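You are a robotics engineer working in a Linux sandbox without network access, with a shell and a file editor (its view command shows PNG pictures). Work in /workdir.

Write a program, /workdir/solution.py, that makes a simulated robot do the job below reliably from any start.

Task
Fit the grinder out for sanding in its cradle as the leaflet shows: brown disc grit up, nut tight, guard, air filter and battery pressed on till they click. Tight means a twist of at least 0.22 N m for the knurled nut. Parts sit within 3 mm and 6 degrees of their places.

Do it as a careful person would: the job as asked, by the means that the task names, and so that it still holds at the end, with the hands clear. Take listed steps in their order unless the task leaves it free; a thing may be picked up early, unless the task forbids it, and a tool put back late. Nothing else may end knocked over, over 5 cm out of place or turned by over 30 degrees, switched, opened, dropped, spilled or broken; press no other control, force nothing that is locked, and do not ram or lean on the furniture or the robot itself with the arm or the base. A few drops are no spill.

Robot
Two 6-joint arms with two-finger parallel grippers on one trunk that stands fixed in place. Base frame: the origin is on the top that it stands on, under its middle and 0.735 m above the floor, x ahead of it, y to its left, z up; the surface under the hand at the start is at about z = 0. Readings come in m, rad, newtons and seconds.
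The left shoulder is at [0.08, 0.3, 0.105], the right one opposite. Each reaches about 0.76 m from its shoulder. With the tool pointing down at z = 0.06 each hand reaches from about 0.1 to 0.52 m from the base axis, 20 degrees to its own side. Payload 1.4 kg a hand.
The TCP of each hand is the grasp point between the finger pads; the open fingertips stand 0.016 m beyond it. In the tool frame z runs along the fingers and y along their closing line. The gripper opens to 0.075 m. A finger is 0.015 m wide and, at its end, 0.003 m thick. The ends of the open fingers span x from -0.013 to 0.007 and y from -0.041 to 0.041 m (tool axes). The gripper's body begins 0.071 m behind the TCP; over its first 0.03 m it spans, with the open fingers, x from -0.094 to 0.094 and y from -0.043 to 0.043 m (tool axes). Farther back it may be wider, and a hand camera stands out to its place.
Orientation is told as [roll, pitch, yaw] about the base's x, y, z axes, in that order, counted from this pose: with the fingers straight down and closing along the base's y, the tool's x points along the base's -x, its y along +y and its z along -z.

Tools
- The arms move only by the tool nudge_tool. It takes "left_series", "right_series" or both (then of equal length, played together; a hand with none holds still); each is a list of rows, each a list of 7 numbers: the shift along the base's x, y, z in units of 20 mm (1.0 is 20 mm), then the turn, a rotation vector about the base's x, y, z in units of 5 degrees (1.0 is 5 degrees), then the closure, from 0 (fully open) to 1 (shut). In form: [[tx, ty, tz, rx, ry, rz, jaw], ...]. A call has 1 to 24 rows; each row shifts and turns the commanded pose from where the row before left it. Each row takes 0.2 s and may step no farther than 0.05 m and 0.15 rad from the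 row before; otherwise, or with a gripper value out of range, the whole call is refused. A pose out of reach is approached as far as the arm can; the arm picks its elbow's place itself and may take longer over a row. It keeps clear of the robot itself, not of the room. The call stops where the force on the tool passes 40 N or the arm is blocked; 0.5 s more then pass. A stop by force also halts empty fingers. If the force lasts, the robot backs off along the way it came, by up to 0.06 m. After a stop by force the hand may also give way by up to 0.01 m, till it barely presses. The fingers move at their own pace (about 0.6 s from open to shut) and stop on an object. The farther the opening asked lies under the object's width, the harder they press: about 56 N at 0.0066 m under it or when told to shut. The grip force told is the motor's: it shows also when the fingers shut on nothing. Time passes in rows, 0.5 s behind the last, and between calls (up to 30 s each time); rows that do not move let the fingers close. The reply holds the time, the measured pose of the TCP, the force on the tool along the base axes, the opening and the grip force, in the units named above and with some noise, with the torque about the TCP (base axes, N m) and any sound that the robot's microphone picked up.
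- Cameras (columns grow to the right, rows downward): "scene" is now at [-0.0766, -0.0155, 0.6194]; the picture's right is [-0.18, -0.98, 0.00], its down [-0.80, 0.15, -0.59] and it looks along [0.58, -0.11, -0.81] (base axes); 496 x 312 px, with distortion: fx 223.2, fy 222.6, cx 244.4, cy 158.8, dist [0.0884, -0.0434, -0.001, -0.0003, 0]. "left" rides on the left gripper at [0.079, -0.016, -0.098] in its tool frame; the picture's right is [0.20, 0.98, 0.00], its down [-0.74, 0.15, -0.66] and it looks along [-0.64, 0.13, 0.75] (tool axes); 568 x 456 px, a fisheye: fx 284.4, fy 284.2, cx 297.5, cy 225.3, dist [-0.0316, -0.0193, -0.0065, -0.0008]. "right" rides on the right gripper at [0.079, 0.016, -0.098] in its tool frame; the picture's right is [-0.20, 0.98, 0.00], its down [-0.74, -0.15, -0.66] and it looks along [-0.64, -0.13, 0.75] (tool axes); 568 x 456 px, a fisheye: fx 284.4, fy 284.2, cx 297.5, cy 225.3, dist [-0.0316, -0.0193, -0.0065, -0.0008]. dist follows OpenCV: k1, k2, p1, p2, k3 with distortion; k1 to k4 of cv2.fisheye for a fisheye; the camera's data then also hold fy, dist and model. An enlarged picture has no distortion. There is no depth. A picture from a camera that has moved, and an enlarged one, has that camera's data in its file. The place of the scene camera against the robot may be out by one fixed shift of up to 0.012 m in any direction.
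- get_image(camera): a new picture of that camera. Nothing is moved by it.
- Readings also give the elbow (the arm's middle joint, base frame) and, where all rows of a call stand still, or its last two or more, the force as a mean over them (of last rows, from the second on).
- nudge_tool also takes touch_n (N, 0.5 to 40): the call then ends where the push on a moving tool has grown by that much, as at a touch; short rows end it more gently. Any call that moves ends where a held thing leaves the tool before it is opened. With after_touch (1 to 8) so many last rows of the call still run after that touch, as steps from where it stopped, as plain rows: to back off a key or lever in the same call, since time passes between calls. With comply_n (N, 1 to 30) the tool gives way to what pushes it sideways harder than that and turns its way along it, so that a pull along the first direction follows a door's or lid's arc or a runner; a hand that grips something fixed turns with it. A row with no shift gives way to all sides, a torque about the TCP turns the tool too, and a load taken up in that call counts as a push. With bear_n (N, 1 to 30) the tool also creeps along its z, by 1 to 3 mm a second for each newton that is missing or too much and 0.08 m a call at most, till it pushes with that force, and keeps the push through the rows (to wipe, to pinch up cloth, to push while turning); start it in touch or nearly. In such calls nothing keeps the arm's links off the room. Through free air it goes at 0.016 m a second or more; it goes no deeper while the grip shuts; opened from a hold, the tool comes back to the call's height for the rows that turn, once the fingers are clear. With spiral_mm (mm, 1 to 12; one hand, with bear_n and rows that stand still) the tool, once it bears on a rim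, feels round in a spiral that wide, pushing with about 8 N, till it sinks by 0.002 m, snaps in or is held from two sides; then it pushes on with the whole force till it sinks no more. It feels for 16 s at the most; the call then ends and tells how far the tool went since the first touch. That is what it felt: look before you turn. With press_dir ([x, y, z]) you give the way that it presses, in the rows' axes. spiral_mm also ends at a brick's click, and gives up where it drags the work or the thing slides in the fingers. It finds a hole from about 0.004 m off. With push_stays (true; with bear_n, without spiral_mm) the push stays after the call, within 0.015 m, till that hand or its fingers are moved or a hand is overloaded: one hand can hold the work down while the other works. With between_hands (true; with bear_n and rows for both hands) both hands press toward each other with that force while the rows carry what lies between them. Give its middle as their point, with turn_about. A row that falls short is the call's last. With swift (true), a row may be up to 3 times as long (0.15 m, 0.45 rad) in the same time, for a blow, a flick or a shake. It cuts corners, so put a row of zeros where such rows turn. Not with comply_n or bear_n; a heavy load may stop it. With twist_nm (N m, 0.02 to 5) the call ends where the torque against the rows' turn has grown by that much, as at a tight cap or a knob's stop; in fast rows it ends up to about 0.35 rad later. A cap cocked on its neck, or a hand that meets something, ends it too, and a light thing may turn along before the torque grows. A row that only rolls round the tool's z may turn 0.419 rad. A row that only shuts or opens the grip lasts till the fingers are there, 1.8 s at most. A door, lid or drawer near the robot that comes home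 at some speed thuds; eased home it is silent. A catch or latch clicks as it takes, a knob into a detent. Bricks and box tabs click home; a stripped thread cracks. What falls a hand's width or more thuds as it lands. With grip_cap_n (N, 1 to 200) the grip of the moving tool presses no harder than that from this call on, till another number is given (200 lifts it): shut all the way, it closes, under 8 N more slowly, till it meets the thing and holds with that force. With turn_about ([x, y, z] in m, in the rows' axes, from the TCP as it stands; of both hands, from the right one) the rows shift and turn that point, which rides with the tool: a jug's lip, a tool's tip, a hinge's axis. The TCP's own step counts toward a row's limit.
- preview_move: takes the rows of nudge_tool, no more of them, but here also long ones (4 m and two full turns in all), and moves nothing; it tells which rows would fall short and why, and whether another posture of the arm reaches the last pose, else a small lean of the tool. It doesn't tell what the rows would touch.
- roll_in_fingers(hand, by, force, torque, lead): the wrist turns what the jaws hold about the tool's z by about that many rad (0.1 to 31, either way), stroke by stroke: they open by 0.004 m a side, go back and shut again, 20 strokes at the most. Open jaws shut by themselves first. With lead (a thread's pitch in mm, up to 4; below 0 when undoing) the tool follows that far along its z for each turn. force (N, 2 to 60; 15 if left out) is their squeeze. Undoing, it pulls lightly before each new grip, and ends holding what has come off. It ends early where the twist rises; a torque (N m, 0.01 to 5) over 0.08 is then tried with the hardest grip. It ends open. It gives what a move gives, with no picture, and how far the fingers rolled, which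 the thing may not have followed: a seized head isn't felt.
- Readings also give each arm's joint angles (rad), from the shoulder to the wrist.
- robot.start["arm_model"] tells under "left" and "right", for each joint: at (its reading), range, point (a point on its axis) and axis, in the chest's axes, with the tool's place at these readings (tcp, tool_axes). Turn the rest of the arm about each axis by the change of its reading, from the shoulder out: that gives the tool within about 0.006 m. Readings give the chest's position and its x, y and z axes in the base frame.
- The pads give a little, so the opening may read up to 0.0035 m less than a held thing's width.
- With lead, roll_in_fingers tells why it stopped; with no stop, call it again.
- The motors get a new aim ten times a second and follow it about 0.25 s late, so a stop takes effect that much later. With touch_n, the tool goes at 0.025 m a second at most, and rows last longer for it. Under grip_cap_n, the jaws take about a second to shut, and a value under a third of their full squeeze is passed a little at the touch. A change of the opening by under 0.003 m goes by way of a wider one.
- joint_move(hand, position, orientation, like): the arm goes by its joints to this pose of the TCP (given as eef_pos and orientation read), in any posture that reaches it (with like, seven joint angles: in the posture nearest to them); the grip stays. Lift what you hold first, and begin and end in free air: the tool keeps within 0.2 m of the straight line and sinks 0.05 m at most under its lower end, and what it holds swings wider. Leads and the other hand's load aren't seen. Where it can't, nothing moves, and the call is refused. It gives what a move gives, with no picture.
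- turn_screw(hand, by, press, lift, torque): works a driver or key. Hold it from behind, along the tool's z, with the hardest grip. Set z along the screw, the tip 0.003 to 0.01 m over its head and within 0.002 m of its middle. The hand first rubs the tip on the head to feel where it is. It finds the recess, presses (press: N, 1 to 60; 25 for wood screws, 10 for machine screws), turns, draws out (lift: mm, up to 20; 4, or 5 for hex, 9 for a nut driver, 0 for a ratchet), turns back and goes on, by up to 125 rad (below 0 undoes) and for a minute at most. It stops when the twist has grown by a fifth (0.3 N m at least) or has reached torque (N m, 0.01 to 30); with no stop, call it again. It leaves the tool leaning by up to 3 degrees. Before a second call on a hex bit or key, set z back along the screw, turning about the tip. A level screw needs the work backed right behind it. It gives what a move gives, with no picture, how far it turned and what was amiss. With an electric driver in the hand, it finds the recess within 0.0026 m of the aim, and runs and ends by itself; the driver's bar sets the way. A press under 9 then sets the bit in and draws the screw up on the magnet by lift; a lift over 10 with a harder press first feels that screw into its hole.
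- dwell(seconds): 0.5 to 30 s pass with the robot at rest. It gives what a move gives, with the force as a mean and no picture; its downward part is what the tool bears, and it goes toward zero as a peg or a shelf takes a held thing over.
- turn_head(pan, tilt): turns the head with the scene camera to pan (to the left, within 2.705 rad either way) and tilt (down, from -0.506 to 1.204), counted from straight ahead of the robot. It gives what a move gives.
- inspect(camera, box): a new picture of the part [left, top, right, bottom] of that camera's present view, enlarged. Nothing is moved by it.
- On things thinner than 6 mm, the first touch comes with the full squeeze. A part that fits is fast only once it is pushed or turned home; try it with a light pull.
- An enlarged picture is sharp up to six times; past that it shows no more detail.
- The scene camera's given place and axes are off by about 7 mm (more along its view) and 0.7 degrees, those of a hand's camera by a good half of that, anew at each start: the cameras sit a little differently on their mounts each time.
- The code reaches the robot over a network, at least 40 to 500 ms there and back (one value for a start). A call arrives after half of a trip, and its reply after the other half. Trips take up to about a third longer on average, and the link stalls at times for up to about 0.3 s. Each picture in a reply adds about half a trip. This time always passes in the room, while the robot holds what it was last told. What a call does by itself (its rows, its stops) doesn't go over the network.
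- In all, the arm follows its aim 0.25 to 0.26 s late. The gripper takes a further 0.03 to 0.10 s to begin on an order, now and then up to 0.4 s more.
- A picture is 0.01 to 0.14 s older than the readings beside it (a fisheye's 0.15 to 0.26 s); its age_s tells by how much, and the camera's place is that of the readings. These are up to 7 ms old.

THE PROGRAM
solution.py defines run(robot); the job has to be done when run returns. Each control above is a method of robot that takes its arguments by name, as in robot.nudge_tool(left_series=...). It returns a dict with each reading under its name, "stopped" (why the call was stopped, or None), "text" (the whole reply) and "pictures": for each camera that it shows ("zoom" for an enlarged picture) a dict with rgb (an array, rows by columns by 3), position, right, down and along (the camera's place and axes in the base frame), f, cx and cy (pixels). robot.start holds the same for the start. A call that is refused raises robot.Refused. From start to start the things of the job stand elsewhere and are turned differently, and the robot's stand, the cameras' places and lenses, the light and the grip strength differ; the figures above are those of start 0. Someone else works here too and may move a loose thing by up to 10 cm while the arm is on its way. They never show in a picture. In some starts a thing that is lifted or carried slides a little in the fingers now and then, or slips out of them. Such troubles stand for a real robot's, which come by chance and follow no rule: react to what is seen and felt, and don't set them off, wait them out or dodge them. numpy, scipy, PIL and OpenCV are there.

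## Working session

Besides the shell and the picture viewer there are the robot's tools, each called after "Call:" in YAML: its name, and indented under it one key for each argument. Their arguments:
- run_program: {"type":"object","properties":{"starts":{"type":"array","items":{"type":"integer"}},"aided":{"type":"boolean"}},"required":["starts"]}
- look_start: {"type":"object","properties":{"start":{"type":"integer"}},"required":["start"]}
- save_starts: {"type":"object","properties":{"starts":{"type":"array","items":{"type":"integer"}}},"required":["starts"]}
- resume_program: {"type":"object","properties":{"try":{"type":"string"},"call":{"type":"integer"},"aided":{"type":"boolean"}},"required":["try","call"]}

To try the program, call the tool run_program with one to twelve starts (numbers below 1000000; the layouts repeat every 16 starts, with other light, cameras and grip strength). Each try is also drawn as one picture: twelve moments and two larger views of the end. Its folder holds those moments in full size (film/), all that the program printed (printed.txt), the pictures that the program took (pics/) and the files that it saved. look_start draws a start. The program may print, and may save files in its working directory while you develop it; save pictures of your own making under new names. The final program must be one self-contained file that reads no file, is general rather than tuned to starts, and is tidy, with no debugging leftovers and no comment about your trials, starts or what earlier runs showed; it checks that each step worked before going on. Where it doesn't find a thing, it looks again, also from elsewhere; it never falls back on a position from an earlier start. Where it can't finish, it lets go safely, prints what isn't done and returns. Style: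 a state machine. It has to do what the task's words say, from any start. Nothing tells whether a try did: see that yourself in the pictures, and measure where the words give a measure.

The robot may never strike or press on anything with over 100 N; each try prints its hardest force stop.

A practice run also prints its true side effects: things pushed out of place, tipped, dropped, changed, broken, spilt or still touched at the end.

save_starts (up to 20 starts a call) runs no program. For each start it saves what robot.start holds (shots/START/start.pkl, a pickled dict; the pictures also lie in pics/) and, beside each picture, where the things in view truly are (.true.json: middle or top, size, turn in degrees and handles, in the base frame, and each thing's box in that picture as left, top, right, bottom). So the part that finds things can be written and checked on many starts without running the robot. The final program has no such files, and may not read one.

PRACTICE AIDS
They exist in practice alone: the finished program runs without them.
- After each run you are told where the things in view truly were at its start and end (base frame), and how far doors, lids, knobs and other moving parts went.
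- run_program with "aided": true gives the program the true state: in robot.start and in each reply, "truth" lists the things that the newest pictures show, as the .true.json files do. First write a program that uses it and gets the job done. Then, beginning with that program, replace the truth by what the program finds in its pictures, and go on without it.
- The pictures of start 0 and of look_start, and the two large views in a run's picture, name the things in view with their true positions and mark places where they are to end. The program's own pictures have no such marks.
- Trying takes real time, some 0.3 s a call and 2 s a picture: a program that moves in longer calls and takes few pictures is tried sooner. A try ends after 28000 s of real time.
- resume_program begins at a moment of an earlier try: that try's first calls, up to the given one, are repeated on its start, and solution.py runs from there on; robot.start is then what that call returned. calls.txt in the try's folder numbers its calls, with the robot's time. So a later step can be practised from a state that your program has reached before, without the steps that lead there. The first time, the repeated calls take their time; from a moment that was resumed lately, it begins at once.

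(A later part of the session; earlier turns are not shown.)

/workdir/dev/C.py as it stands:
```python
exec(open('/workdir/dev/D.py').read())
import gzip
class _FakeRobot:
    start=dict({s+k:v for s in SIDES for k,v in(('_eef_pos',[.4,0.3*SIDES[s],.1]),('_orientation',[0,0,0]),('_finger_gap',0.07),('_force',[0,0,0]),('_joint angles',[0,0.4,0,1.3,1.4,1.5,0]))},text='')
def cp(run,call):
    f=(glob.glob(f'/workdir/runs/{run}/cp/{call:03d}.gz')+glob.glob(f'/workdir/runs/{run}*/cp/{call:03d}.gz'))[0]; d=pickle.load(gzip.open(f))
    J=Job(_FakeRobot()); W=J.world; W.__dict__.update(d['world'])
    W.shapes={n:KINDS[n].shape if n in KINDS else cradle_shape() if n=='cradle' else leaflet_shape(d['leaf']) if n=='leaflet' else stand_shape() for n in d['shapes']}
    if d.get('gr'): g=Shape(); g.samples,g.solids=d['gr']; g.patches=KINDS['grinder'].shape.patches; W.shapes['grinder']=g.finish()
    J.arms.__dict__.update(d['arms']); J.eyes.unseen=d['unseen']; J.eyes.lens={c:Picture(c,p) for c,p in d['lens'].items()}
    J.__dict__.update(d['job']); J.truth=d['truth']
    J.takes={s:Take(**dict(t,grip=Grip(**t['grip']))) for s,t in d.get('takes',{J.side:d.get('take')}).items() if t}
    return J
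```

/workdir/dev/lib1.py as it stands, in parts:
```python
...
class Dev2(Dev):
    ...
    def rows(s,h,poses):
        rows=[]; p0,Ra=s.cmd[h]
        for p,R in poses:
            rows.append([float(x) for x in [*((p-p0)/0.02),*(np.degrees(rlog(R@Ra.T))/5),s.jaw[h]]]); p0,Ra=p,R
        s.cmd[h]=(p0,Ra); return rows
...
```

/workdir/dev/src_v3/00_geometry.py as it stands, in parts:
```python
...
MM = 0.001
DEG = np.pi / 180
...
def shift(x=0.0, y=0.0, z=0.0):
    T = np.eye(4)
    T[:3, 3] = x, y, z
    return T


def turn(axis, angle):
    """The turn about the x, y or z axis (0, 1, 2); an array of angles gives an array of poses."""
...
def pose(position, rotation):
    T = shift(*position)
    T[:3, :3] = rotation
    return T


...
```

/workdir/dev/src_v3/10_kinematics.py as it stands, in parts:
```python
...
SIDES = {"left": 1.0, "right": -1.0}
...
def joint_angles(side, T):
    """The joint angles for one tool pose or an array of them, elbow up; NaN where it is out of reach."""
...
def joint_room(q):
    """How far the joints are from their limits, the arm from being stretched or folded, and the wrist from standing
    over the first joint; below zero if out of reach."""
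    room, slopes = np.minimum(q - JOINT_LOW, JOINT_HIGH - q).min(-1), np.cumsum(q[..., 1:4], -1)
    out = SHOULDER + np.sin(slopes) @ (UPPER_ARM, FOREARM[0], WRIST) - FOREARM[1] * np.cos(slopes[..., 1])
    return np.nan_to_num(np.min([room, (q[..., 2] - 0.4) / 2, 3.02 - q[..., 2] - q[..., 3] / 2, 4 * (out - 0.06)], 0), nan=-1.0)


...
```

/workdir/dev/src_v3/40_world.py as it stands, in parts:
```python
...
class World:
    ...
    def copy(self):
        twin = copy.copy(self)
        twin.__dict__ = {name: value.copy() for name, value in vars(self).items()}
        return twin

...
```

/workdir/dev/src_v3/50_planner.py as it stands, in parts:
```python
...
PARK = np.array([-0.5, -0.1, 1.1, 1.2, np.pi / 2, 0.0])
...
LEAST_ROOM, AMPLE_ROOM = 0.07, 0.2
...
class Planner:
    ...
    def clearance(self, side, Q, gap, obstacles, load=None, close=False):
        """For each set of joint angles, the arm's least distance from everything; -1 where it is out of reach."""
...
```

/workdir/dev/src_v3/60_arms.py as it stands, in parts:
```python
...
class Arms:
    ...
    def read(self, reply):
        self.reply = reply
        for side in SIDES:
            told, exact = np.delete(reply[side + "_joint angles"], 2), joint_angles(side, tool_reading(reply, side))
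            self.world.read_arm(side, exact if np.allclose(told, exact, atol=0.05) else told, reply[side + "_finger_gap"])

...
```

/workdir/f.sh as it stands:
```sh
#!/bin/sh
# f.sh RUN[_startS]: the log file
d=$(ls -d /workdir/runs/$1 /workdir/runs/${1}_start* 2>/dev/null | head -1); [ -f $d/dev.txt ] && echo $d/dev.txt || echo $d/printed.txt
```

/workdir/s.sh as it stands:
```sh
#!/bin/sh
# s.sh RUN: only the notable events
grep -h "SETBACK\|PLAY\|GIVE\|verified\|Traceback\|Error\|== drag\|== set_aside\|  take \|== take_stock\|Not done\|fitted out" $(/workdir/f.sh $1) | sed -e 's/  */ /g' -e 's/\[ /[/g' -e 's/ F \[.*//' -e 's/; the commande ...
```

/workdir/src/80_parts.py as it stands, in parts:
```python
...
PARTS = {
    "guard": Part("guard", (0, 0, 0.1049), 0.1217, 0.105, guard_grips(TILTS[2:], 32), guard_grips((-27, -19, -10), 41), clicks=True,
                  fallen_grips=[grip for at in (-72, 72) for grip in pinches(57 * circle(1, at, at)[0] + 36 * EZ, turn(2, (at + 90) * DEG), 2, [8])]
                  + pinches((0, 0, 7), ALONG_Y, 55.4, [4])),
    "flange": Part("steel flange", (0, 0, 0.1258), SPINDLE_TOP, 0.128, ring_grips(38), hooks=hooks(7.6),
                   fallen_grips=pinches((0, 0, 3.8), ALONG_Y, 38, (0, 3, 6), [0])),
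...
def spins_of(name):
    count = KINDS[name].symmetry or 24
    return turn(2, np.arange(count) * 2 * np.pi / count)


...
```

```bash
cd /workdir; cat > /tmp/t.py <<'EOF'
exec(open('/workdir/dev/C.py').read())
for run,n,name,x,y,yaw in (('043_start148',298,'filter',511,-242,-173),('043_start154',173,'nut',457,165,-16)):
    J=cp(run,n); W=J.world; C=J.chooser
    for s in SIDES: W.joints[s]=PARK.copy()
    T=shift(x*MM,y*MM,W.pose(name)[2,3])@turn(2,yaw*DEG); W.value[name]=T
    print({k:(W.pose(k)[:2,3]*1000).round() for k in W.shapes},W.shapes['leaflet'].high)
    part=PARTS[name]; rows=[]
    for side in SIDES:
      for g in (*part.grips,*part.spare_grips,*part.hooks):
        for spin in spins_of(name):
            Q=joint_angles(side,(T@spin@g.tool)[None]); r=joint_room(Q)[0]
            if r>LEAST_ROOM:
                cl={k:C.planner.clearance(side,Q,g.opening,[(W.shapes[k],W.pose(k))],close=True)[0] for k in W.shapes if k!=name}
                k=min(cl,key=cl.get); rows.append((cl[k],side,k,round(r,2),g.opening,np.round((T@spin@g.tool)[:3,2],2)))
    for r in sorted(rows,key=lambda r:-r[0])[:6]: print('  ',r)
EOF
python3 /tmp/t.py; cat /tmp/cov0.txt /tmp/cov1.txt | awk '$10!="NONE" && $11<0.2' | cut -c1-100
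```

```text
{'leaflet': array([547.,  56.]), 'grinder': array([348.,  91.]), 'cradle': array([350.,  90.]), 'pad stand': array([271., 239.]), 'blue disc': array([351., 369.]), 'blue disc stand': array([351., 369.]), 'disc stand': array([411., 239.]), 'battery': array([ 409., -189.]), 'filter': array([ 511., -242.])} [0.2    0.2297 0.275 ]
   (np.float64(0.025), 'right', 'leaflet', np.float64(0.13), 0.06, array([-0.06,  0.5 , -0.87]))
   (np.float64(0.025), 'right', 'leaflet', np.float64(0.2), 0.06, array([-0.03,  0.26, -0.97]))
   (np.float64(0.025), 'right', 'leaflet', np.float64(0.22), 0.06, array([ 0.,  0., -1.]))
   (np.float64(0.025), 'right', 'leaflet', np.float64(0.21), 0.06, array([ 0.02, -0.17, -0.98]))
   (np.float64(0.025), 'right', 'leaflet', np.float64(0.13), 0.06, array([-0.06,  0.53, -0.85]))
   (np.float64(0.025), 'right', 'leaflet', np.float64(0.07), 0.06, array([-0.08,  0.62, -0.78]))
{'leaflet': array([552., -24.]), 'grinder': array([361., 187.]), 'cradle': array([360., 188.]), 'pad stand': array([282., 338.]), 'blue disc': array([362., 468.]), 'blue disc stand': array([362., 468.]), 'disc stand': array([421., 337.]), 'battery': array([ 431., -127.]), 'filter': array([262., -90.]), 'nut': array([457., 165.])} [0.2    0.2375 0.275 ]
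   (np.float64(0.005563221440132191), 'left', 'grinder', np.float64(0.11), 0, array([-0.09,  0.25, -0.96]))
   (np.float64(0.00038140753750390104), 'right', 'grinder', np.float64(0.07), 0, array([ 0.02,  0.68, -0.73]))
   (np.float64(-0.00039366341485111075), 'left', 'grinder', np.float64(0.25), 0, array([-0.18, -0.49, -0.85]))
   (np.float64(-0.000926719090639079), 'right', 'cradle', np.float64(0.26), 0, array([ 0.05,  0.75, -0.66]))
   (np.float64(-0.000999221237288385), 'left', 'grinder', np.float64(0.14), 0, array([-0.05,  0.2 , -0.98]))
   (np.float64(-0.0011126958414097894), 'left', 'cradle', np.float64(0.18), 0, array([ 0.01,  0.31, -0.95]))
14 042_start142 23 flange 367.0 51.0 20 room 14 -0.42 0.02 left drag 14s
1 043_start145 72 flange 352.0 185.0 26 room 16 -0.25 0.07 left drag 21s
1 043_start145 72 flange 319.0 194.0 16 room 16 0.04 0.09 left drag 21s
3 043_start147 26 flange 466.0 94.0 20 room 11 -0.31 0.01 left drag 20s
7 043_start151 17 flange 360.0 268.0 12 room 24 -0.36 0.11 left drag 25s
7 043_start151 17 flange 445.0 181.0 -25 room 17 -0.21 0.16 left drag 16s
7 043_start151 17 flange 381.0 192.0 22 room 19 -0.56 0.08 left drag 45s
```

```bash
cd /workdir; for s in 158 163 147 165; do echo "--- $s"; ./s.sh 044_start$s 150 | grep -v "verified\|take_stock" | head -24; done
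```

```text
--- 158
[30 269s] take left shift 0.15 miss [1.1 -0.2 -3.1]
[30 269s] == drag ['flange'] left gap 0.0
[41 321s] SETBACK the steel flange is no longer where it was
[52 433s] take left shift 0.49 miss [-0.4 -0.3 1.4]
[52 433s] == drag ['flange'] left gap 0.0
[68 511s] take right direct 1.30 miss [0. -0.4 2.7]
[102 637s] take left direct 1.14 miss [-0.2 -1.5 -0.3]
[132 745s] take left direct 0.85 miss [-0.3 1.3 1.4]
[171 861s] take left direct 0.53 miss [-1.8 0.3 -0.6]
[201 944s] take right direct 1.30 miss [-0.6 -0.1 -0.4]
[203 948s] PLAY stopped in row 9 (right hand): the held thing left the tool
[203 948s] SETBACK the knurled nut is not in the hand
[220 986s] take right shift 0.73 miss [-1. 1.3 2.5]
[223 993s] == set_aside ['nut'] right gap 38.4
[236 1031s] take right direct 1.30 miss [1.1 0.4 -1.8]
[350 1476s] PLAY stopped in row 9 (right hand): the torque grew by the amount asked
[375 1532s] take right direct 0.42 miss [0.4 -0.4 1.9]
[409 1630s] take right shift 0.67 miss [-0.9 0.2 1.2]
[412 1636s] == set_aside ['battery'] right gap 61.7
[426 1674s] take right direct 0.65 miss [-1.4 0.6 2. ]
[428 1679s] SETBACK the battery is not in the hand
[429 1680s] PLAY stopped in row 1 (right hand): the held thing left the tool
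[449 1738s] take right direct 0.50 miss [-0.9 0.4 3. ]
--- 163
[24 214s] take left shift 0.45 miss [0.6 0.6 -1.8]
[24 214s] == drag ['flange'] left gap 0.3
[33 251s] SETBACK the steel flange has less room than it seemed
[45 308s] take right shift 0.75 miss [0.8 -0.7 3.6]
[48 317s] == set_aside ['guard'] right gap 2.2
[61 383s] take right direct 0.88 miss [-0.8 -0.3 3.8]
[100 557s] take left shift 0.76 miss [0.9 -0.8 -3.4]
[100 557s] == drag ['flange'] left gap 0.0
[110 588s] take left direct 0.60 miss [-0.8 2.1 0.6]
[138 694s] take left direct 0.68 miss [-1.6 0.7 -0.1]
[174 795s] take left direct 0.31 miss [0.9 3.3 0.6]
[208 888s] take right shift 0.49 miss [1.4 -0.4 0.3]
[211 896s] == set_aside ['nut'] right gap 38.5
[227 949s] take left direct 0.98 miss [-2.6 0.9 -3.1]
[346 1380s] PLAY stopped in row 8 (left hand): the torque grew by the amount asked
[372 1428s] take right direct 0.81 miss [-0.6 -0.1 2.2]
[405 1511s] take right direct 0.63 miss [0.2 -1. 3.3]
--- 147
[24 230s] take left shift 0.50 miss [0.9 0.2 -1.2]
[24 230s] == drag ['flange'] left gap 0.0
[30 259s] SETBACK the steel flange has less room than it seemed
[43 314s] take right shift 0.75 miss [0.4 -1.2 3.7]
[46 323s] == set_aside ['guard'] right gap 2.2
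[59 389s] take right direct 0.92 miss [0.4 0.6 3.8]
[97 536s] take left direct 0.66 miss [-0.8 0.1 0.1]
[128 667s] take left direct 0.63 miss [-0.3 0.6 -0.8]
[161 772s] take left direct 0.30 miss [0.2 -1.2 -0.5]
[192 866s] take right shift 0.50 miss [0.7 0.1 0.2]
[195 875s] == set_aside ['nut'] right gap 38.6
[211 926s] take left direct 0.95 miss [-2.7 1.3 -2.5]
[333 1378s] PLAY stopped in row 5 (left hand): the torque grew by the amount asked
[360 1432s] take right direct 0.79 miss [-0.3 -0.7 1.6]
[394 1521s] take right direct 0.63 miss [2.1 -1.2 0.9]
--- 165
[20 111s] SETBACK the guard is no longer where it was
[29 144s] take right direct 0.75 miss [2. -0.9 2. ]
[69 282s] take right direct 1.14 miss [-1.4 -0.2 -0.3]
[104 416s] take left direct 0.56 miss [-0.8 0.5 -0.8]
[145 558s] take left direct 0.32 miss [0.5 1.7 0.6]
[176 662s] take left direct 1.30 miss [-0.5 -0.2 -2. ]
[290 1115s] PLAY stopped in row 10 (left hand): the torque grew by the amount asked
[314 1165s] take right direct 0.76 miss [0.9 1.3 3.6]
[346 1244s] take right shift 0.75 miss [-0.1 0.7 4.1]
[349 1251s] == set_aside ['battery'] right gap 61.9
[361 1283s] take right direct 0.65 miss [0.6 -0.1 3.6]
```

```bash
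cd /workdir && ls && wc -l src/*.py && cat build.sh && cat src/90_job.py
```

```text
__pycache__
b.sh
build.sh
dev
ed.py
f.sh
go.py
mont.py
p.sh
pics
q.sh
runs
s.sh
shots
solution.py
src
start0
    99 src/00_geometry.py
    81 src/10_kinematics.py
   377 src/20_shapes.py
   190 src/30_vision.py
   221 src/40_world.py
   189 src/50_planner.py
   168 src/60_arms.py
   388 src/70_eyes.py
   382 src/80_parts.py
   651 src/90_job.py
  2746 total
#!/bin/sh
# usage: build.sh [extra dev files appended]
cd /workdir; cat src/*.py "$@" > solution.py; python3 -m py_compile solution.py
# ---------------------------------------------------------------------------------------------------------------------
# The job
# ---------------------------------------------------------------------------------------------------------------------

# How far a thing may have been shifted since it was last seen, from the least on.
AT_REST = (spread((0.1, 0.1, 0.01), (0.01, 0.01, 0.1)), spread((6, 6, 0.1), (0.1, 0.1, 6)))
IN_CRADLE = (spread(0.05, 0.03), spread((3, 1, 0.7), (1.5, 0.3, 0.5)))
IN_FINGERS = (spread((0.1, 0.03, 0.1), (0.05, 0.2, 0.05)), spread((4, 0.5, 4), (2, 8, 2)))
ON_SEAT = (spread((0.5, 0.5, 2), 1.5), spread((2, 2, 7), 5))

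AROUND = np.array(lattice((-0.03, 0, 0.03), (-0.03, 0, 0.03), (0.01, 0.04)))

MOST_SETBACKS, MOST_SHIFTS, MOST_LOOKS = 12, 9, 8
DRAG_PUSH, MOST_PUSH, PULL = 3, 20, 0.015
LIGHT_GRIP, FULL_GRIP, EMPTY_GAP = 10, 200, 0.0006
NUT_PITCH, MOST_NUT_TURNS = 0.0014, 9
JOINTS_TWIST, SEATED_TWIST, TIGHT_TWIST = 0.2, 0.25, 0.45


class Job:
    """A state machine: each state is a method that returns the next one."""

    def __init__(self, robot):
        self.world = World()
        self.arms, self.eyes = Arms(robot, self.world), Eyes(robot, self.world)
        self.planner, self.chooser = Planner(self.world), Chooser(self.world)
        self.to_do, self.unsure = list(PARTS), ["right", "left"]
        self.side, self.takes, self.tried, self.spin = "left", {}, [], np.eye(4)
        self.handled = False
        self.shifts = self.setbacks = self.attempts = 0
        self.stroke, self.turns, self.caught, self.free_twists = None, 0, False, [JOINTS_TWIST]

    def run(self):
        state = self.survey
        while state:
            try:
                state = state()
            except (Setback, self.arms.robot.Refused) as setback:
                state = self.recover(setback)

    def recover(self, setback):
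        print(f"Setback: {setback}.")
        self.setbacks += 1
        return self.take_stock if self.setbacks <= MOST_SETBACKS else self.give_up

    @property
    def name(self):
        return self.to_do[0]

    @property
    def part(self):
        return PARTS[self.name]

    @property
    def take(self):
        return self.takes[self.side]

    @property
    def holder(self):
        """What the part moves with: a hand, the grinder, or nothing."""
        return self.world.parent[self.name] if self.name in self.world.shapes else None

    # Getting about and looking

    def try_travel(self, side, goal, opening=None, thorough=False):
        """Takes an arm to these joint angles, once the other is out of its way; tells whether there was a clear way."""
        if side != self.side and self.holder != self.side:
            self.park()
        self.side = side
        self.arms.renew_aim(side)
        gap = self.world.gap[side] if opening is None else opening
        path = self.planner.route(side, goal, gap, thorough)
        if path is None:
            return False
        legs = self.planner.legs(side, path, gap)
        for leg, pace, jaws in zip(legs, (STEADY, BRISK, STEADY), (None, opening, opening)):
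            if len(leg) and self.arms.follow(side, leg, pace, jaws):
                raise Setback("the arm was stopped on its way")
        return True

    def travel(self, side, goal, opening=None):
        if not self.try_travel(side, goal, opening, thorough=True):
            raise Setback("no clear way was found")

    def park(self):
        if np.abs(self.world.true_joints(self.side) - PARK).max() > 0.15:
            self.travel(self.side, PARK)

    def draw_back(self, wider=(0,)):
        """Opens the hand and draws it back, by the opening and the way that leave the most room."""
        world, side = self.world, self.side
        here, obstacles = world.pose(side), self.planner.obstacles()
        ways = [np.array([near_as_can(side, shift(*unit(share * EZ - here[:3, 2]) * k) @ here) for k in (0.008, 0.016, 0.027, 0.04)])
                for share in ((0, 0.5, 2, 100) if abs(here[2, 1]) < 0.5 else (0,))]
        way, opening = max(product(ways, np.minimum(world.gap[side] + np.array(wider), FULL_GAP)), key=lambda pair: (
            self.planner.clearance(side, *pair, obstacles, close=True).clip(max=AMPLE_CLEARANCE).mean()))
        if any(wider):
            self.arms.jaws(side, opening)
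        self.arms.follow(side, way, SLOW, free=False)

    def let_go(self):
        self.draw_back((0.005, 0.009, 0.014))

    def look_from_near(self, points, sides=SIDES, former=None):
        """Brings a hand's camera to a new place that shows the most of these points; tells whether there is one."""
        views = self.eyes.viewpoints(self.planner, points, sides, former)
        return any(self.try_travel(side, joints, FULL_GAP) for side, joints in views[:6])

    def look_about(self, picture):
        """Learns from all the standing things that a picture shows; tells whether they fit it."""
        names = [name for name in ("grinder", "cradle", *list(KINDS)[1:])
                 if name in self.world.shapes and not self.world.parent[name]
                 and self.eyes.share_in_view(picture.camera, self.eyes.points_of(name), (name,)) > 0.25]
        return bool(names) and self.world.observe_all(picture, names)

    def calibrate(self, side):
        """A hand's look at the grinder tells the errors of that arm's joints."""
        points = self.eyes.points_of("grinder")
        return any(self.look_from_near(points[points[:, 2] > 0.09], [side]) and self.look_about(self.eyes.whole(side)) for _ in range(3))

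    def hunt(self, names):
        """Looks at the unseen parts of the table, by the scene camera and then by hand, till these things are found."""
        def missing():
            return [name for name in names if name not in self.world.shapes]

        self.park()
        picture = self.eyes.scene_survey(self.eyes.unseen)
        if picture:
            self.eyes.search(picture, missing())
        if "grinder" in self.world.shapes:
            self.unsure = [side for side in self.unsure if not self.calibrate(side)]
        middle = self.world.pose("grinder")[:3, 3] if "grinder" in self.world.shapes else TABLE[WORK_AREA].mean(0)
        for reach in (0.2, 0.3, 1, 1, 1, 1):
            if missing() and self.look_from_near(TABLE[self.eyes.unseen & (norm(TABLE - middle, axis=2) < reach)] + 0.005 * EZ):
                picture = self.eyes.whole(self.side)
                self.look_about(picture)
                self.eyes.search(picture, missing())
        return not missing()

    def seek_fallen(self):
        """Looks for the part in whatever way it may lie, till a guess from one picture is borne out by another."""
        eyes, name, guesses, blots, aimed_at = self.eyes, self.name, [], [], np.full(3, np.inf)
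        self.park()
        picture = eyes.scene_survey(WORK_AREA)
        for _ in range(MOST_LOOKS):
            colours = picture and eyes.colours_of(picture)
            if colours:
                if eyes.confirm(picture, colours, name, guesses + eyes.on_stand(name)):
                    return True
                guesses = eyes.guesses(picture, colours, name) + [guess for guess in guesses if norm(guess.middle - aimed_at) > 0.08]
                eyes.mark_seen(picture)
                blots += eyes.blots(picture, colours, KINDS[name].shape)[:2] * (picture.camera == "scene")
            while guesses and not self.look_from_near(guesses[0].points, former=guesses[0].eye):
                guesses = [guess for guess in guesses if norm(guess.middle - guesses[0].middle) > 0.03]
            if not (guesses or self.look_from_near(TABLE[eyes.unseen] + 0.005 * EZ) or (blots and self.look_from_near(blots.pop(0) + AROUND))):
                break
            aimed_at = guesses[0].middle if guesses else aimed_at
            picture = eyes.whole(self.side)
            self.look_about(picture)
        return False

    def share_shown(self, take):
        """How much of the part the hand's camera will show on the way in."""
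        joints = near_as_can(take.side, take.tool(self.world.pose(self.name), LEAST_HOVER))
        return self.eyes.as_if(take.side, joints).share_in_view(take.side, self.eyes.points_of(self.name), (self.name, take.side))

    def look_at_rest(self, picture, needed):
        if self.holder in SIDES:
            if not self.is_seen_in_hand(picture):
                raise Setback(f"the {self.part.title} is not in the other hand")
            return
        if self.name == "nut" and self.handled and self.flip_nut(picture):
            self.world.rest_if_flat("nut")
            raise Setback("the nut lies the other way up")
        upright = adjoint(pose(0 * EZ, self.world.pose(self.name)[:3, :3].T))
        fit = self.world.track(picture, self.name, [upright @ upset @ upright.T for upset in AT_REST], needed)
        if fit.count and fit.quality < needed:
            self.eyes.refute(self.name)
            raise Setback(f"the {self.part.title} is no longer where it was")
        least = max(0.6 * self.take.ease - 0.02 - 0.1 * self.setbacks, 0.001)
        if self.chooser.take_ease(self.name, self.world.pose(self.name), [self.take]) < least:
            raise Setback(f"the {self.part.title} has less room than it seemed")

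    # The part in the hand

    def is_gripped(self):
        width = self.take.grip.width
        return self.world.gap[self.side] > max(width - 0.006, 0.6 * width - 0.001)

    def is_seen_in_hand(self, picture, upsets=IN_FINGERS):
        """Where the part is hidden, the fingers' opening has to vouch for it."""
        rates = adjoint(inverse(self.world.value[self.name]))
        fit = self.world.track(picture, self.name, [rates @ upset @ rates.T for upset in upsets])
        return fit.quality >= FAIR_FIT or (not fit.count and not KINDS[self.name].level)

    def best_of(self, picture, values, upset):
        """Of these other places that the part may have against its holder, the one that fits best, and how well."""
        qualities = []
        for value in values:
            twin = self.world.copy()
            twin.value[self.name] = value
            qualities.append(twin.track(picture, self.name, [upset]).quality)
        return values[np.argmax(qualities)], max(qualities)

    def flip_nut(self, picture):
        """The nut looks much the same either way up, unless it is seen from very near. Tells whether it was mistaken."""
        (_, before), (flipped, after) = (self.best_of(picture, [self.world.value["nut"] @ flip], spread(2, 5)) for flip in (np.eye(4), overturn(7)))
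        if after < max(before + 0.1, FAIR_FIT):
            return False
        self.world.put("nut", flipped, spread(2, 5), self.holder)
        return True

    def has_swung(self, picture):
        """Tells whether the part is seen to have swung far about the line between the fingertips."""
        swings = shift(z=0.01) @ turn(1, np.arange(-48, 49, 12) * DEG) @ shift(z=-0.01) @ self.world.value[self.name]
        hold, quality = self.best_of(picture, swings, spread(4, 4))
        if quality > GOOD_FIT:
            self.world.value[self.name] = hold
        return quality > GOOD_FIT and self.is_seen_in_hand(picture)

    def is_held(self):
        if not self.is_gripped():
            return False
        picture = self.eyes.close_up(self.side, self.eyes.points_of(self.name))
        if self.name == "nut" and self.flip_nut(picture):
            self.takes[self.side] = replace(self.take, direct=True)
        return self.is_seen_in_hand(picture) or self.has_swung(picture)

    def check_hold(self):
        if not self.is_held():
            raise Setback(f"the {self.part.title} is not in the hand")

    def points_at_seat(self):
        around = np.array(lattice((-0.03, 0.03), (-0.03, 0.03), (0.09, 0.13)))
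        return np.vstack([self.eyes.points_of(self.name), carry(self.world.pose("grinder") @ self.part.at(0), around)])

    def look_at_grinder(self, camera):
        """Returns a picture of the seat. If the grinder does not fit a hand's picture, that arm's errors are sought anew."""
        picture = self.eyes.close_up(camera, self.points_at_seat())
        fit = self.world.track(picture, "grinder", IN_CRADLE)
        if camera in SIDES and fit.count > 100 and fit.quality < FAIR_FIT:
            self.world.loosen(camera + " offset", np.diag(JOINT_OFFSET ** 2) / 4)
            if not self.look_about(self.eyes.whole(camera)):
                raise Setback("the grinder is not where it seemed")
        return picture

    def look_at_seat(self, *cameras):
        """Measures the held part against the grinder. A hand sees its disc edge-on, so the scene camera has the say."""
        seen, flat = False, KINDS[self.name].level
        for camera in ((self.side, "scene") if flat else cameras) if self.is_gripped() else ():
            picture = self.look_at_grinder(camera)
            seen |= self.is_seen_in_hand(picture, IN_FINGERS[:1] if flat and camera in SIDES else IN_FINGERS)
        if not seen:
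            raise Setback(f"the {self.part.title} is not in the hand")

    def tool_over_seat(self, height):
        place = self.world.pose("grinder") @ self.part.at(height) @ self.spin @ turn(1, self.part.lean)
        return place @ inverse(self.world.value[self.name])

    def on_grinder(self):
        return self.world.relative(self.name, "grinder")[0]

    def off_seat(self):
        """The part's place against its seat, in the grinder's axes."""
        return self.on_grinder()[:3, 3] - self.part.seat

    def height(self):
        return self.on_grinder()[2, 3]

    def lower(self, height, enough):
        """Lowers the part to a height, and circles there till it has got under enough; tells whether it has."""
        for radius in (0, 0.002, 0.0035):
            goal = self.tool_over_seat(height)
            circling = [shift(*radius * way) @ goal for way in (*circle(12), 0 * EZ) if radius]
            way = [*self.arms.straight(self.side, self.world.pose(self.side), goal), *(joint_angles(self.side, T) for T in circling)]
            self.arms.follow(self.side, way, SLOW, free=False)
            self.look_at_seat(self.side, "scene")
            if self.height() < enough and norm(self.off_seat()[:2]) < self.part.play:
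                return True
        return False

    def is_on_seat(self, camera, height):
        """Looks whether the part that was let go lies level at this height of its seat."""
        world, name = self.world, self.name
< truncated lines 318-393 >
....copy()
                raise Setback(f"the {name} was not found")
        off, top = self.off_seat(), self.part.release - self.part.seat[2] if self.name == "nut" else 0
        if norm(off[:2]) > 0.003 or off[2] > top + 0.003 or lean_of(self.on_grinder()) > 8 * DEG or (self.part.clicks and not self.arms.clicks):
            return self.approach
        self.world.attach(self.name, "grinder")
        return self.reach_nut if self.name == "nut" else self.verify

    def approach(self):
        world, name = self.world, self.name
        takes = self.chooser.best_takes(name, self.shifts < 2 and not KINDS[name].level, self.tried)
        takes = [take for take in takes if take.direct or self.shifts < MOST_SHIFTS][:16]
        for take in sorted(takes, key=lambda take: -take.score - 0.6 * min(self.share_shown(take), 0.4)):
            lookout = near_as_can(take.side, shift(z=0.02) @ take.tool(world.pose(name), HOVER))
            if self.try_travel(take.side, lookout, take.grip.opening):
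                self.takes[take.side] = take
                break
        else:
            self.eyes.lose(name)
            raise Setback(f"the {self.part.title} cannot be gripped where it lies")
        picture = self.eyes.whole(self.side)
        self.look_about(picture)
        self.look_at_rest(picture, GOOD_FIT)
        return self.go_on if name in self.to_do[1:] and (self.take.slide is None or self.shifts > 3) else self.close_in

    def close_in(self):
        world, name, side, take = self.world, self.name, self.side, self.take
        self.tried.append(take)
        past = 0 if take.grip.on_rim or self.holder in SIDES else -0.003
        way = [take.tool(world.pose(name), back) for back in (0.05, LEAST_HOVER)]
        self.arms.follow(side, [near_as_can(side, way[0]), joint_angles(side, way[1])], STEADY)
        self.look_at_rest(self.eyes.close_up(side, self.eyes.points_of(name)), FAIR_FIT)
        way = np.array([take.tool(world.pose(name), back) for back in (0.026, 0.018, 0.009, past)])
        self.arms.home_in(side, way[0], way[1, :3, 3] - way[0, :3, 3])
        if self.arms.follow(side, joint_angles(side, way[1:]), SLOW, free=False):
            raise Setback("the hand was stopped on its way in")
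        return self.grasp if take.slide is None else self.drag

    def drag(self):
        world, name, take = self.world, self.name, self.take
        self.shifts, self.tried = self.shifts + 1, []
        way = joint_angles(self.side, np.array(take.way_on(world.pose(name))))
        self.arms.follow(self.side, way, SLOW, free=False, push=DRAG_PUSH)
        world.value[name] = shift(*take.slide[-1, :3]) @ world.value[name]
        world.loosen(name, spread((4, 4, 0), 0))
        self.arms.glide(self.side, shift(z=0.01) @ world.pose(self.side), SLOW, free=False)
        self.draw_back()
        return self.approach

    def grasp(self):
        world, arms, name, side, held = self.world, self.arms, self.name, self.side, self.take.grip.held
        giver, self.handled = self.holder in SIDES and self.holder, True
        if self.take.grip.on_rim and not giver:
            arms.jaws(side, 0.0, grip_cap_n=LIGHT_GRIP)
            arms.glide(side, shift(z=0.03) @ world.pose(side), SLOW, free=False)
        if self.take.grip.push:
            arms.bear(side, arms.aim[side], world.pose(side)[:3, 3], np.linspace(0, self.take.grip.push, 5))
        arms.jaws(side, 0.0, grip_cap_n=FULL_GRIP)
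        if not self.is_gripped():
            if not giver:
                self.eyes.lose(name)
            raise Setback(f"the fingers missed the {self.part.title}")
        world.put(name, inverse(held), adjoint(held) @ spread((3, 0.7, 3), (1.5, 4, 1.5)) @ adjoint(held).T, side)
        self.attempts = arms.clicks = 0
        return self.withdraw if giver else self.lift

    def hand_over(self):
        """The other hand takes the part over in the air, by a grip that suits it better."""
        self.shifts += 1
        for joints, take in self.chooser.meetings(self.name, self.side) if self.shifts < MOST_SHIFTS else ():
            if self.try_travel(other(take.side), joints):
                self.check_hold()
                if self.try_travel(take.side, near_as_can(take.side, take.tool(self.world.pose(self.name), HOVER)), take.grip.opening):
                    self.takes[take.side] = take
                    self.look_at_rest(self.eyes.whole(take.side), FAIR_FIT)
                    return self.close_in
        self.side = self.holder
        return self.put_down

    def withdraw(self):
        """The hand that gave the part lets go of it."""
        self.side = other(self.holder)
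        self.let_go()
        self.park()
        self.side = self.holder
        self.check_hold()
        return self.carry if self.take.direct else self.set_aside

    def put_down(self):
        """Lays the part on a free spot of the table in whatever way it is held."""
        world, name, side = self.world, self.name, self.side
        points = np.vstack([self.planner.load(side), hand_balls(side, round(world.gap[side] / MM))[:, :3]])
        for spot, tilt in product(self.chooser.free_spots(name), (20, 40)):
            tool = pointing(np.arctan2(*(spot - base_of(side)[:2])[::-1]), tilt * DEG)
            tool = shift(*spot - (tool @ world.value[name])[:2, 3], -carry(tool, points)[:, 2].min()) @ tool
            if self.try_travel(side, joint_angles(side, shift(z=0.04) @ tool)):
                self.arms.glide(side, tool, SLOW, free=False)
                self.eyes.lose(name)
                self.let_go()
                return self.find if self.setbacks <= MOST_SETBACKS else self.give_up
        raise Setback(f"there is no room to put the {self.part.title} down")

    def lift(self):
        world, side = self.world, self.side
        here = world.pose(side)
        ways = [np.array([near_as_can(side, shift(*way * k) @ here) for k in (0.02, 0.035, HOVER)]) for way in (EZ, -here[:3, 2])]
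        obstacles, load = self.planner.obstacles(), self.planner.load(side)
        way = max(ways, key=lambda Q: min(0.01, self.planner.clearance(side, Q, world.gap[side], obstacles, load).min()))
        self.arms.follow(side, way, STEADY)
        self.check_hold()
        return self.carry if self.take.direct else self.set_aside

    def set_aside(self):
        world, name, side = self.world, self.name, self.side
        self.shifts, self.tried = self.shifts + 1, []
        place = None if KINDS[name].level else self.chooser.resting_place(name, side, inverse(world.value[name]), world.gap[side])
        if place is None:
            return self.hand_over if self.setbacks <= MOST_SETBACKS else self.put_down
        self.travel(side, joint_angles(side, shift(z=0.03) @ place @ inverse(world.value[name])))
        self.check_hold()
        self.arms.glide(side, shift(z=-0.003) @ place @ inverse(world.value[name]), SLOW, free=False)
        world.attach(name, None)
        self.let_go()
        world.loosen(name, spread(2, 2))
        world.rest(name, place)
        self.arms.follow(side, [near_as_can(side, shift(z=0.02) @ world.pose(side))], STEADY)
        return self.approach if self.setbacks <= MOST_SETBACKS else self.give_up

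    def carry(self):
        world, name, side, part = self.world, self.name, self.side, self.part
        self.attempts += 1
        eases = self.chooser.seat_ease(name, side, inverse(world.value[name]), world.gap[side])
        if eases.max() <= 0 or self.attempts > 3:
            return self.set_aside
        self.spin = spins_of(name)[np.argmax(eases + 0.1 * (np.roll(eases, 1) + np.roll(eases, -1)))]
        self.travel(side, near_as_can(side, self.tool_over_seat(part.clear + 0.025)))
        self.look_at_seat("scene", side)
        return self.align

    def align(self):
        side, height = self.side, self.part.entry + 0.005
        self.arms.glide(side, self.tool_over_seat(height + 0.009), SLOW)
        self.look_at_seat(side, "scene")
        for _ in range(4):
            self.arms.settle(side, self.tool_over_seat(height))
            arrived = norm(self.off_seat()[:2]) < 0.8 * MM
            self.look_at_seat(side)
            if arrived and norm(self.off_seat()[:2]) < 3 * MM:
                break
        return self.insert

    def insert(self):
        part = self.part
        inside = part.entry - part.lead_in
        if not self.lower(max(inside - 0.0067, part.release - 0.002), max(inside, part.release + 0.002)):
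            if self.height() > inside + 0.0028 or norm(self.off_seat()[:2]) > 0.0015:
                raise Setback(f"the {part.title} does not go on")
        if self.height() > part.release + 0.003 and not self.lower(part.release, part.release + 0.006):
            raise Setback(f"the {part.title} jams")
        return self.press if part.clicks and not self.arms.clicks else self.release

    def press(self):
        """Pushes ever harder till the part clicks. If none is heard, a light pull tells whether it is fast."""
        arms, side = self.arms, self.side
        aim, force = arms.aim[side], 0
        point = (self.world.pose(side)[:3, 3] + 2 * self.world.pose(self.name)[:3, 3]) / 3
        while not arms.clicks and force < MOST_PUSH:
            arms.bear(side, aim, point, force + np.array([1, 2, 3, 3]))
            force += 3
        arms.bear(side, aim, point, np.linspace(force, 0, 5))
        if not arms.clicks:
            seated = self.world.pose(side)
            arms.glide(side, shift(z=PULL) @ seated, SLOW, free=False)
            self.look_at_seat(side, "scene")
            if self.off_seat()[2] > PULL / 3:
                raise Setback(f"the {self.part.title} did not click")
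            arms.glide(side, seated, SLOW, free=False)
        return self.release

    def release(self):
        self.world.attach(self.name, "grinder")
        self.let_go()
        return self.reach_nut if self.name == "nut" else self.verify

    def reach_nut(self):
        side, grip, angles = self.chooser.stroke()
        self.takes[side], self.stroke = Take(side, grip, np.eye(4), -EZ, 1, True), turn(2, angles) @ grip.tool
        self.travel(side, near_as_can(side, self.tools_at_nut(0.03)[0]), grip.opening)
        for above in (0.03, 0.012):
            self.arms.follow(side, [near_as_can(side, self.tools_at_nut(above)[0])], SLOW)
            threaded = self.is_threaded()
        self.arms.home_in(side, self.tools_at_nut()[0])
        return self.try_nut if not threaded else self.tighten if self.height() < self.part.seat[2] + 0.003 else self.screw

    def try_nut(self):
        """A light pull tells whether the nut has caught the thread. If it comes off, it is set on anew."""
        world, side = self.world, self.side
        self.pinch_nut()
        here, height = world.pose(side), self.height()
        world.attach("nut", side)
        world.loosen("nut", spread(1.5, 3))
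        self.arms.glide(side, shift(z=SPINDLE_TOP + 0.008 - height) @ here, SLOW, free=False)
        self.look_at_seat(side, "scene")
        if self.height() > height + 0.005:
            self.turns = 0
            raise Setback("the nut has not caught the thread")
        self.arms.glide(side, here, SLOW, free=False)
        self.caught = True
        return self.release

    def screw(self):
        """One stroke; once the joints' friction is taken up, a growing twist cuts it short."""
        self.pinch_nut()
        self.turn_hand(self.tools_at_nut()[:2], free=False)
        if self.turn_hand(self.tools_at_nut()[2:], free=False, twist_nm=SEATED_TWIST):
            self.let_go()
            return self.reach_nut
        self.free_twists.append(self.twist())
        self.swing_back()
        turned = (len(self.stroke) - 1) * STROKE_STEP / 360
        self.turns += turned
        self.world.value["nut"] = self.part.at(max(self.height() - NUT_PITCH * turned, self.part.seat[2]))
        if self.turns > MOST_NUT_TURNS:
            self.turns, self.caught = 0, False
            raise Setback("the nut does not run down")
        return self.screw if self.turns > 1 or self.is_threaded() else self.try_nut

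    def tighten(self):
        """Step by step, till the twist has grown well past what is asked."""
        self.pinch_nut()
        for step, tool in enumerate(self.tools_at_nut()[1:]):
            if self.turn_hand(tool[None], SLOW, free=False):
                raise Setback("the fingers slipped off the nut")
            twist = self.twist() - np.median(self.free_twists)
            if twist > TIGHT_TWIST:
                self.let_go()
                return self.verify
            if step > 3 and twist < TIGHT_TWIST / 3:
                break
        self.swing_back(step)
        return self.screw

    def verify(self):
        self.check_seat(self.part.seat[2])
        shapes, seat = self.world.shapes, self.part.at(self.part.seat[2]) @ turn(2, yaw_of(self.on_grinder()))
        shapes["grinder"] = shapes["grinder"].with_part(shapes.pop(self.name), seat)
        return self.go_on

    def go_on(self):
        self.to_do.pop(0)
        self.shifts, self.setbacks, self.tried, self.handled = 0, 0, [], False
        return self.find if self.to_do else self.finish

    def take_stock(self):
        """After a setback: finds out whether the hand still has the part, and gets it clear."""
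        if self.holder == other(self.side):
            self.let_go()
            self.park()
            self.side = self.holder
        world, side = self.world, self.side
        if self.holder == side:
            if self.part.clicks and self.arms.clicks and norm(self.off_seat()) < 0.01:
                return self.release
            rise = self.part.clear + 0.02 - self.height() if norm(self.off_seat()[:2]) < 0.02 else 0.02
            self.arms.follow(side, [near_as_can(side, shift(z=z) @ world.pose(side)) for z in np.linspace(0, max(rise, 0.01), 6)[1:]], STEADY)
            if self.is_held():
                return self.carry if self.take.direct else self.set_aside
            if world.gap[side] > EMPTY_GAP:
                return self.put_down
            self.eyes.lose(self.name)
        if self.planner.clearance(side, world.true_joints(side)[None], world.gap[side], self.planner.obstacles()) < ROUTE_CLEARANCE:
            self.let_go()
        return self.reach_nut if self.name == "nut" and self.holder == "grinder" else self.find

    def finish(self):
        self.park()
        print("The grinder is fitted out for sanding.")

    def give_up(self):
        """Puts down what the hand holds, draws the arm back and tells what is left."""
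        if self.holder in SIDES and self.setbacks == MOST_SETBACKS + 1 and self.is_gripped():
            self.setbacks += 1
            return self.set_aside
        with suppress(Setback):
            if self.holder not in SIDES:
                self.let_go()
            self.park()
        print("Not done: " + ", ".join(part.title for name, part in PARTS.items() if name in self.to_do) + ".")


def run(robot):
    Job(robot).run()
```

```bash
cd /workdir && cp -r src dev/src_v4 && sed -n 315,398p src/90_job.py
```

```text
    def pinch_nut(self):
        self.arms.jaws(self.side, 0.0)
        if not self.is_gripped():
            raise Setback("the nut is not between the fingers")

    def turn_hand(self, tools, pace=SWINGING, **options):
        return self.arms.follow(self.side, joint_angles(self.side, tools), pace, **options)

    def twist(self):
        """The reading of the twist about the spindle; it includes the joints' friction."""
        lever = self.world.pose(self.side)[:3, 3] - self.world.pose("nut")[:3, 3]
        return self.arms.reply[self.side + "_wrist_torque"][2] + np.cross(lever, self.arms.reply[self.side + "_force"])[2]

    def swing_back(self, step=-1):
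        self.arms.jaws(self.side, self.take.grip.opening)
        if self.turn_hand(self.tools_at_nut()[step::-1]):
            raise Setback("the hand was stopped at the nut")

    # The states

    def survey(self):
        for side in SIDES:
            self.eyes.mount_hand_camera(side, self.arms.reply)
        self.eyes.mount_scene_camera()
        for side in SIDES:
            self.arms.follow(side, [np.r_[self.world.joints[side][0], PARK[1:]], PARK])
        self.hunt(KINDS)
        return self.look_ahead

    def look_ahead(self):
        """A flange that has to be dragged clear is dragged at once, before the guard narrows the room."""
        takes = {"grinder", "flange"} <= set(self.world.shapes) and self.chooser.best_takes("flange", True, [])
        if takes and takes[0].slide is not None:
            self.to_do.insert(0, "flange")
        return self.find

    def find(self):
        """A part that has been handled or has left its stand may lie anyhow, or even on its seat; others stand upright."""
        for name in ("grinder", self.name):
            unseen, fallen = self.eyes.unseen.copy(), name == self.name and (self.handled or self.eyes.on_stand(name))
            if name in self.world.shapes or (not fallen and self.hunt([name])):
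                continue
            self.eyes.unseen = unseen
            if name != self.name or not self.seek_fallen():
                self.eyes.unseen = WORK_AREA.copy()
                raise Setback(f"the {name} was not found")
        off, top = self.off_seat(), self.part.release - self.part.seat[2] if self.name == "nut" else 0
        if norm(off[:2]) > 0.003 or off[2] > top + 0.003 or lean_of(self.on_grinder()) > 8 * DEG or (self.part.clicks and not self.arms.clicks):
            return self.approach
        self.world.attach(self.name, "grinder")
        return self.reach_nut if self.name == "nut" else self.verify

    def approach(self):
        world, name = self.world, self.name
        takes = self.chooser.best_takes(name, self.shifts < 2 and not KINDS[name].level, self.tried)
        takes = [take for take in takes if take.direct or self.shifts < MOST_SHIFTS][:16]
        for take in sorted(takes, key=lambda take: -take.score - 0.6 * min(self.share_shown(take), 0.4)):
            lookout = near_as_can(take.side, shift(z=0.02) @ take.tool(world.pose(name), HOVER))
            if self.try_travel(take.side, lookout, take.grip.opening):
                self.takes[take.side] = take
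                break
        else:
            self.eyes.lose(name)
            raise Setback(f"the {self.part.title} cannot be gripped where it lies")
        picture = self.eyes.whole(self.side)
        self.look_about(picture)
        self.look_at_rest(picture, GOOD_FIT)
        return self.go_on if name in self.to_do[1:] and (self.take.slide is None or self.shifts > 3) else self.close_in

    def close_in(self):
        world, name, side, take = self.world, self.name, self.side, self.take
        self.tried.append(take)
        past = 0 if take.grip.on_rim or self.holder in SIDES else -0.003
        way = [take.tool(world.pose(name), back) for back in (0.05, LEAST_HOVER)]
        self.arms.follow(side, [near_as_can(side, way[0]), joint_angles(side, way[1])], STEADY)
        self.look_at_rest(self.eyes.close_up(side, self.eyes.points_of(name)), FAIR_FIT)
        way = np.array([take.tool(world.pose(name), back) for back in (0.026, 0.018, 0.009, past)])
        self.arms.home_in(side, way[0], way[1, :3, 3] - way[0, :3, 3])
        if self.arms.follow(side, joint_angles(side, way[1:]), SLOW, free=False):
            raise Setback("the hand was stopped on its way in")
        return self.grasp if take.slide is None else self.drag

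    def drag(self):
```

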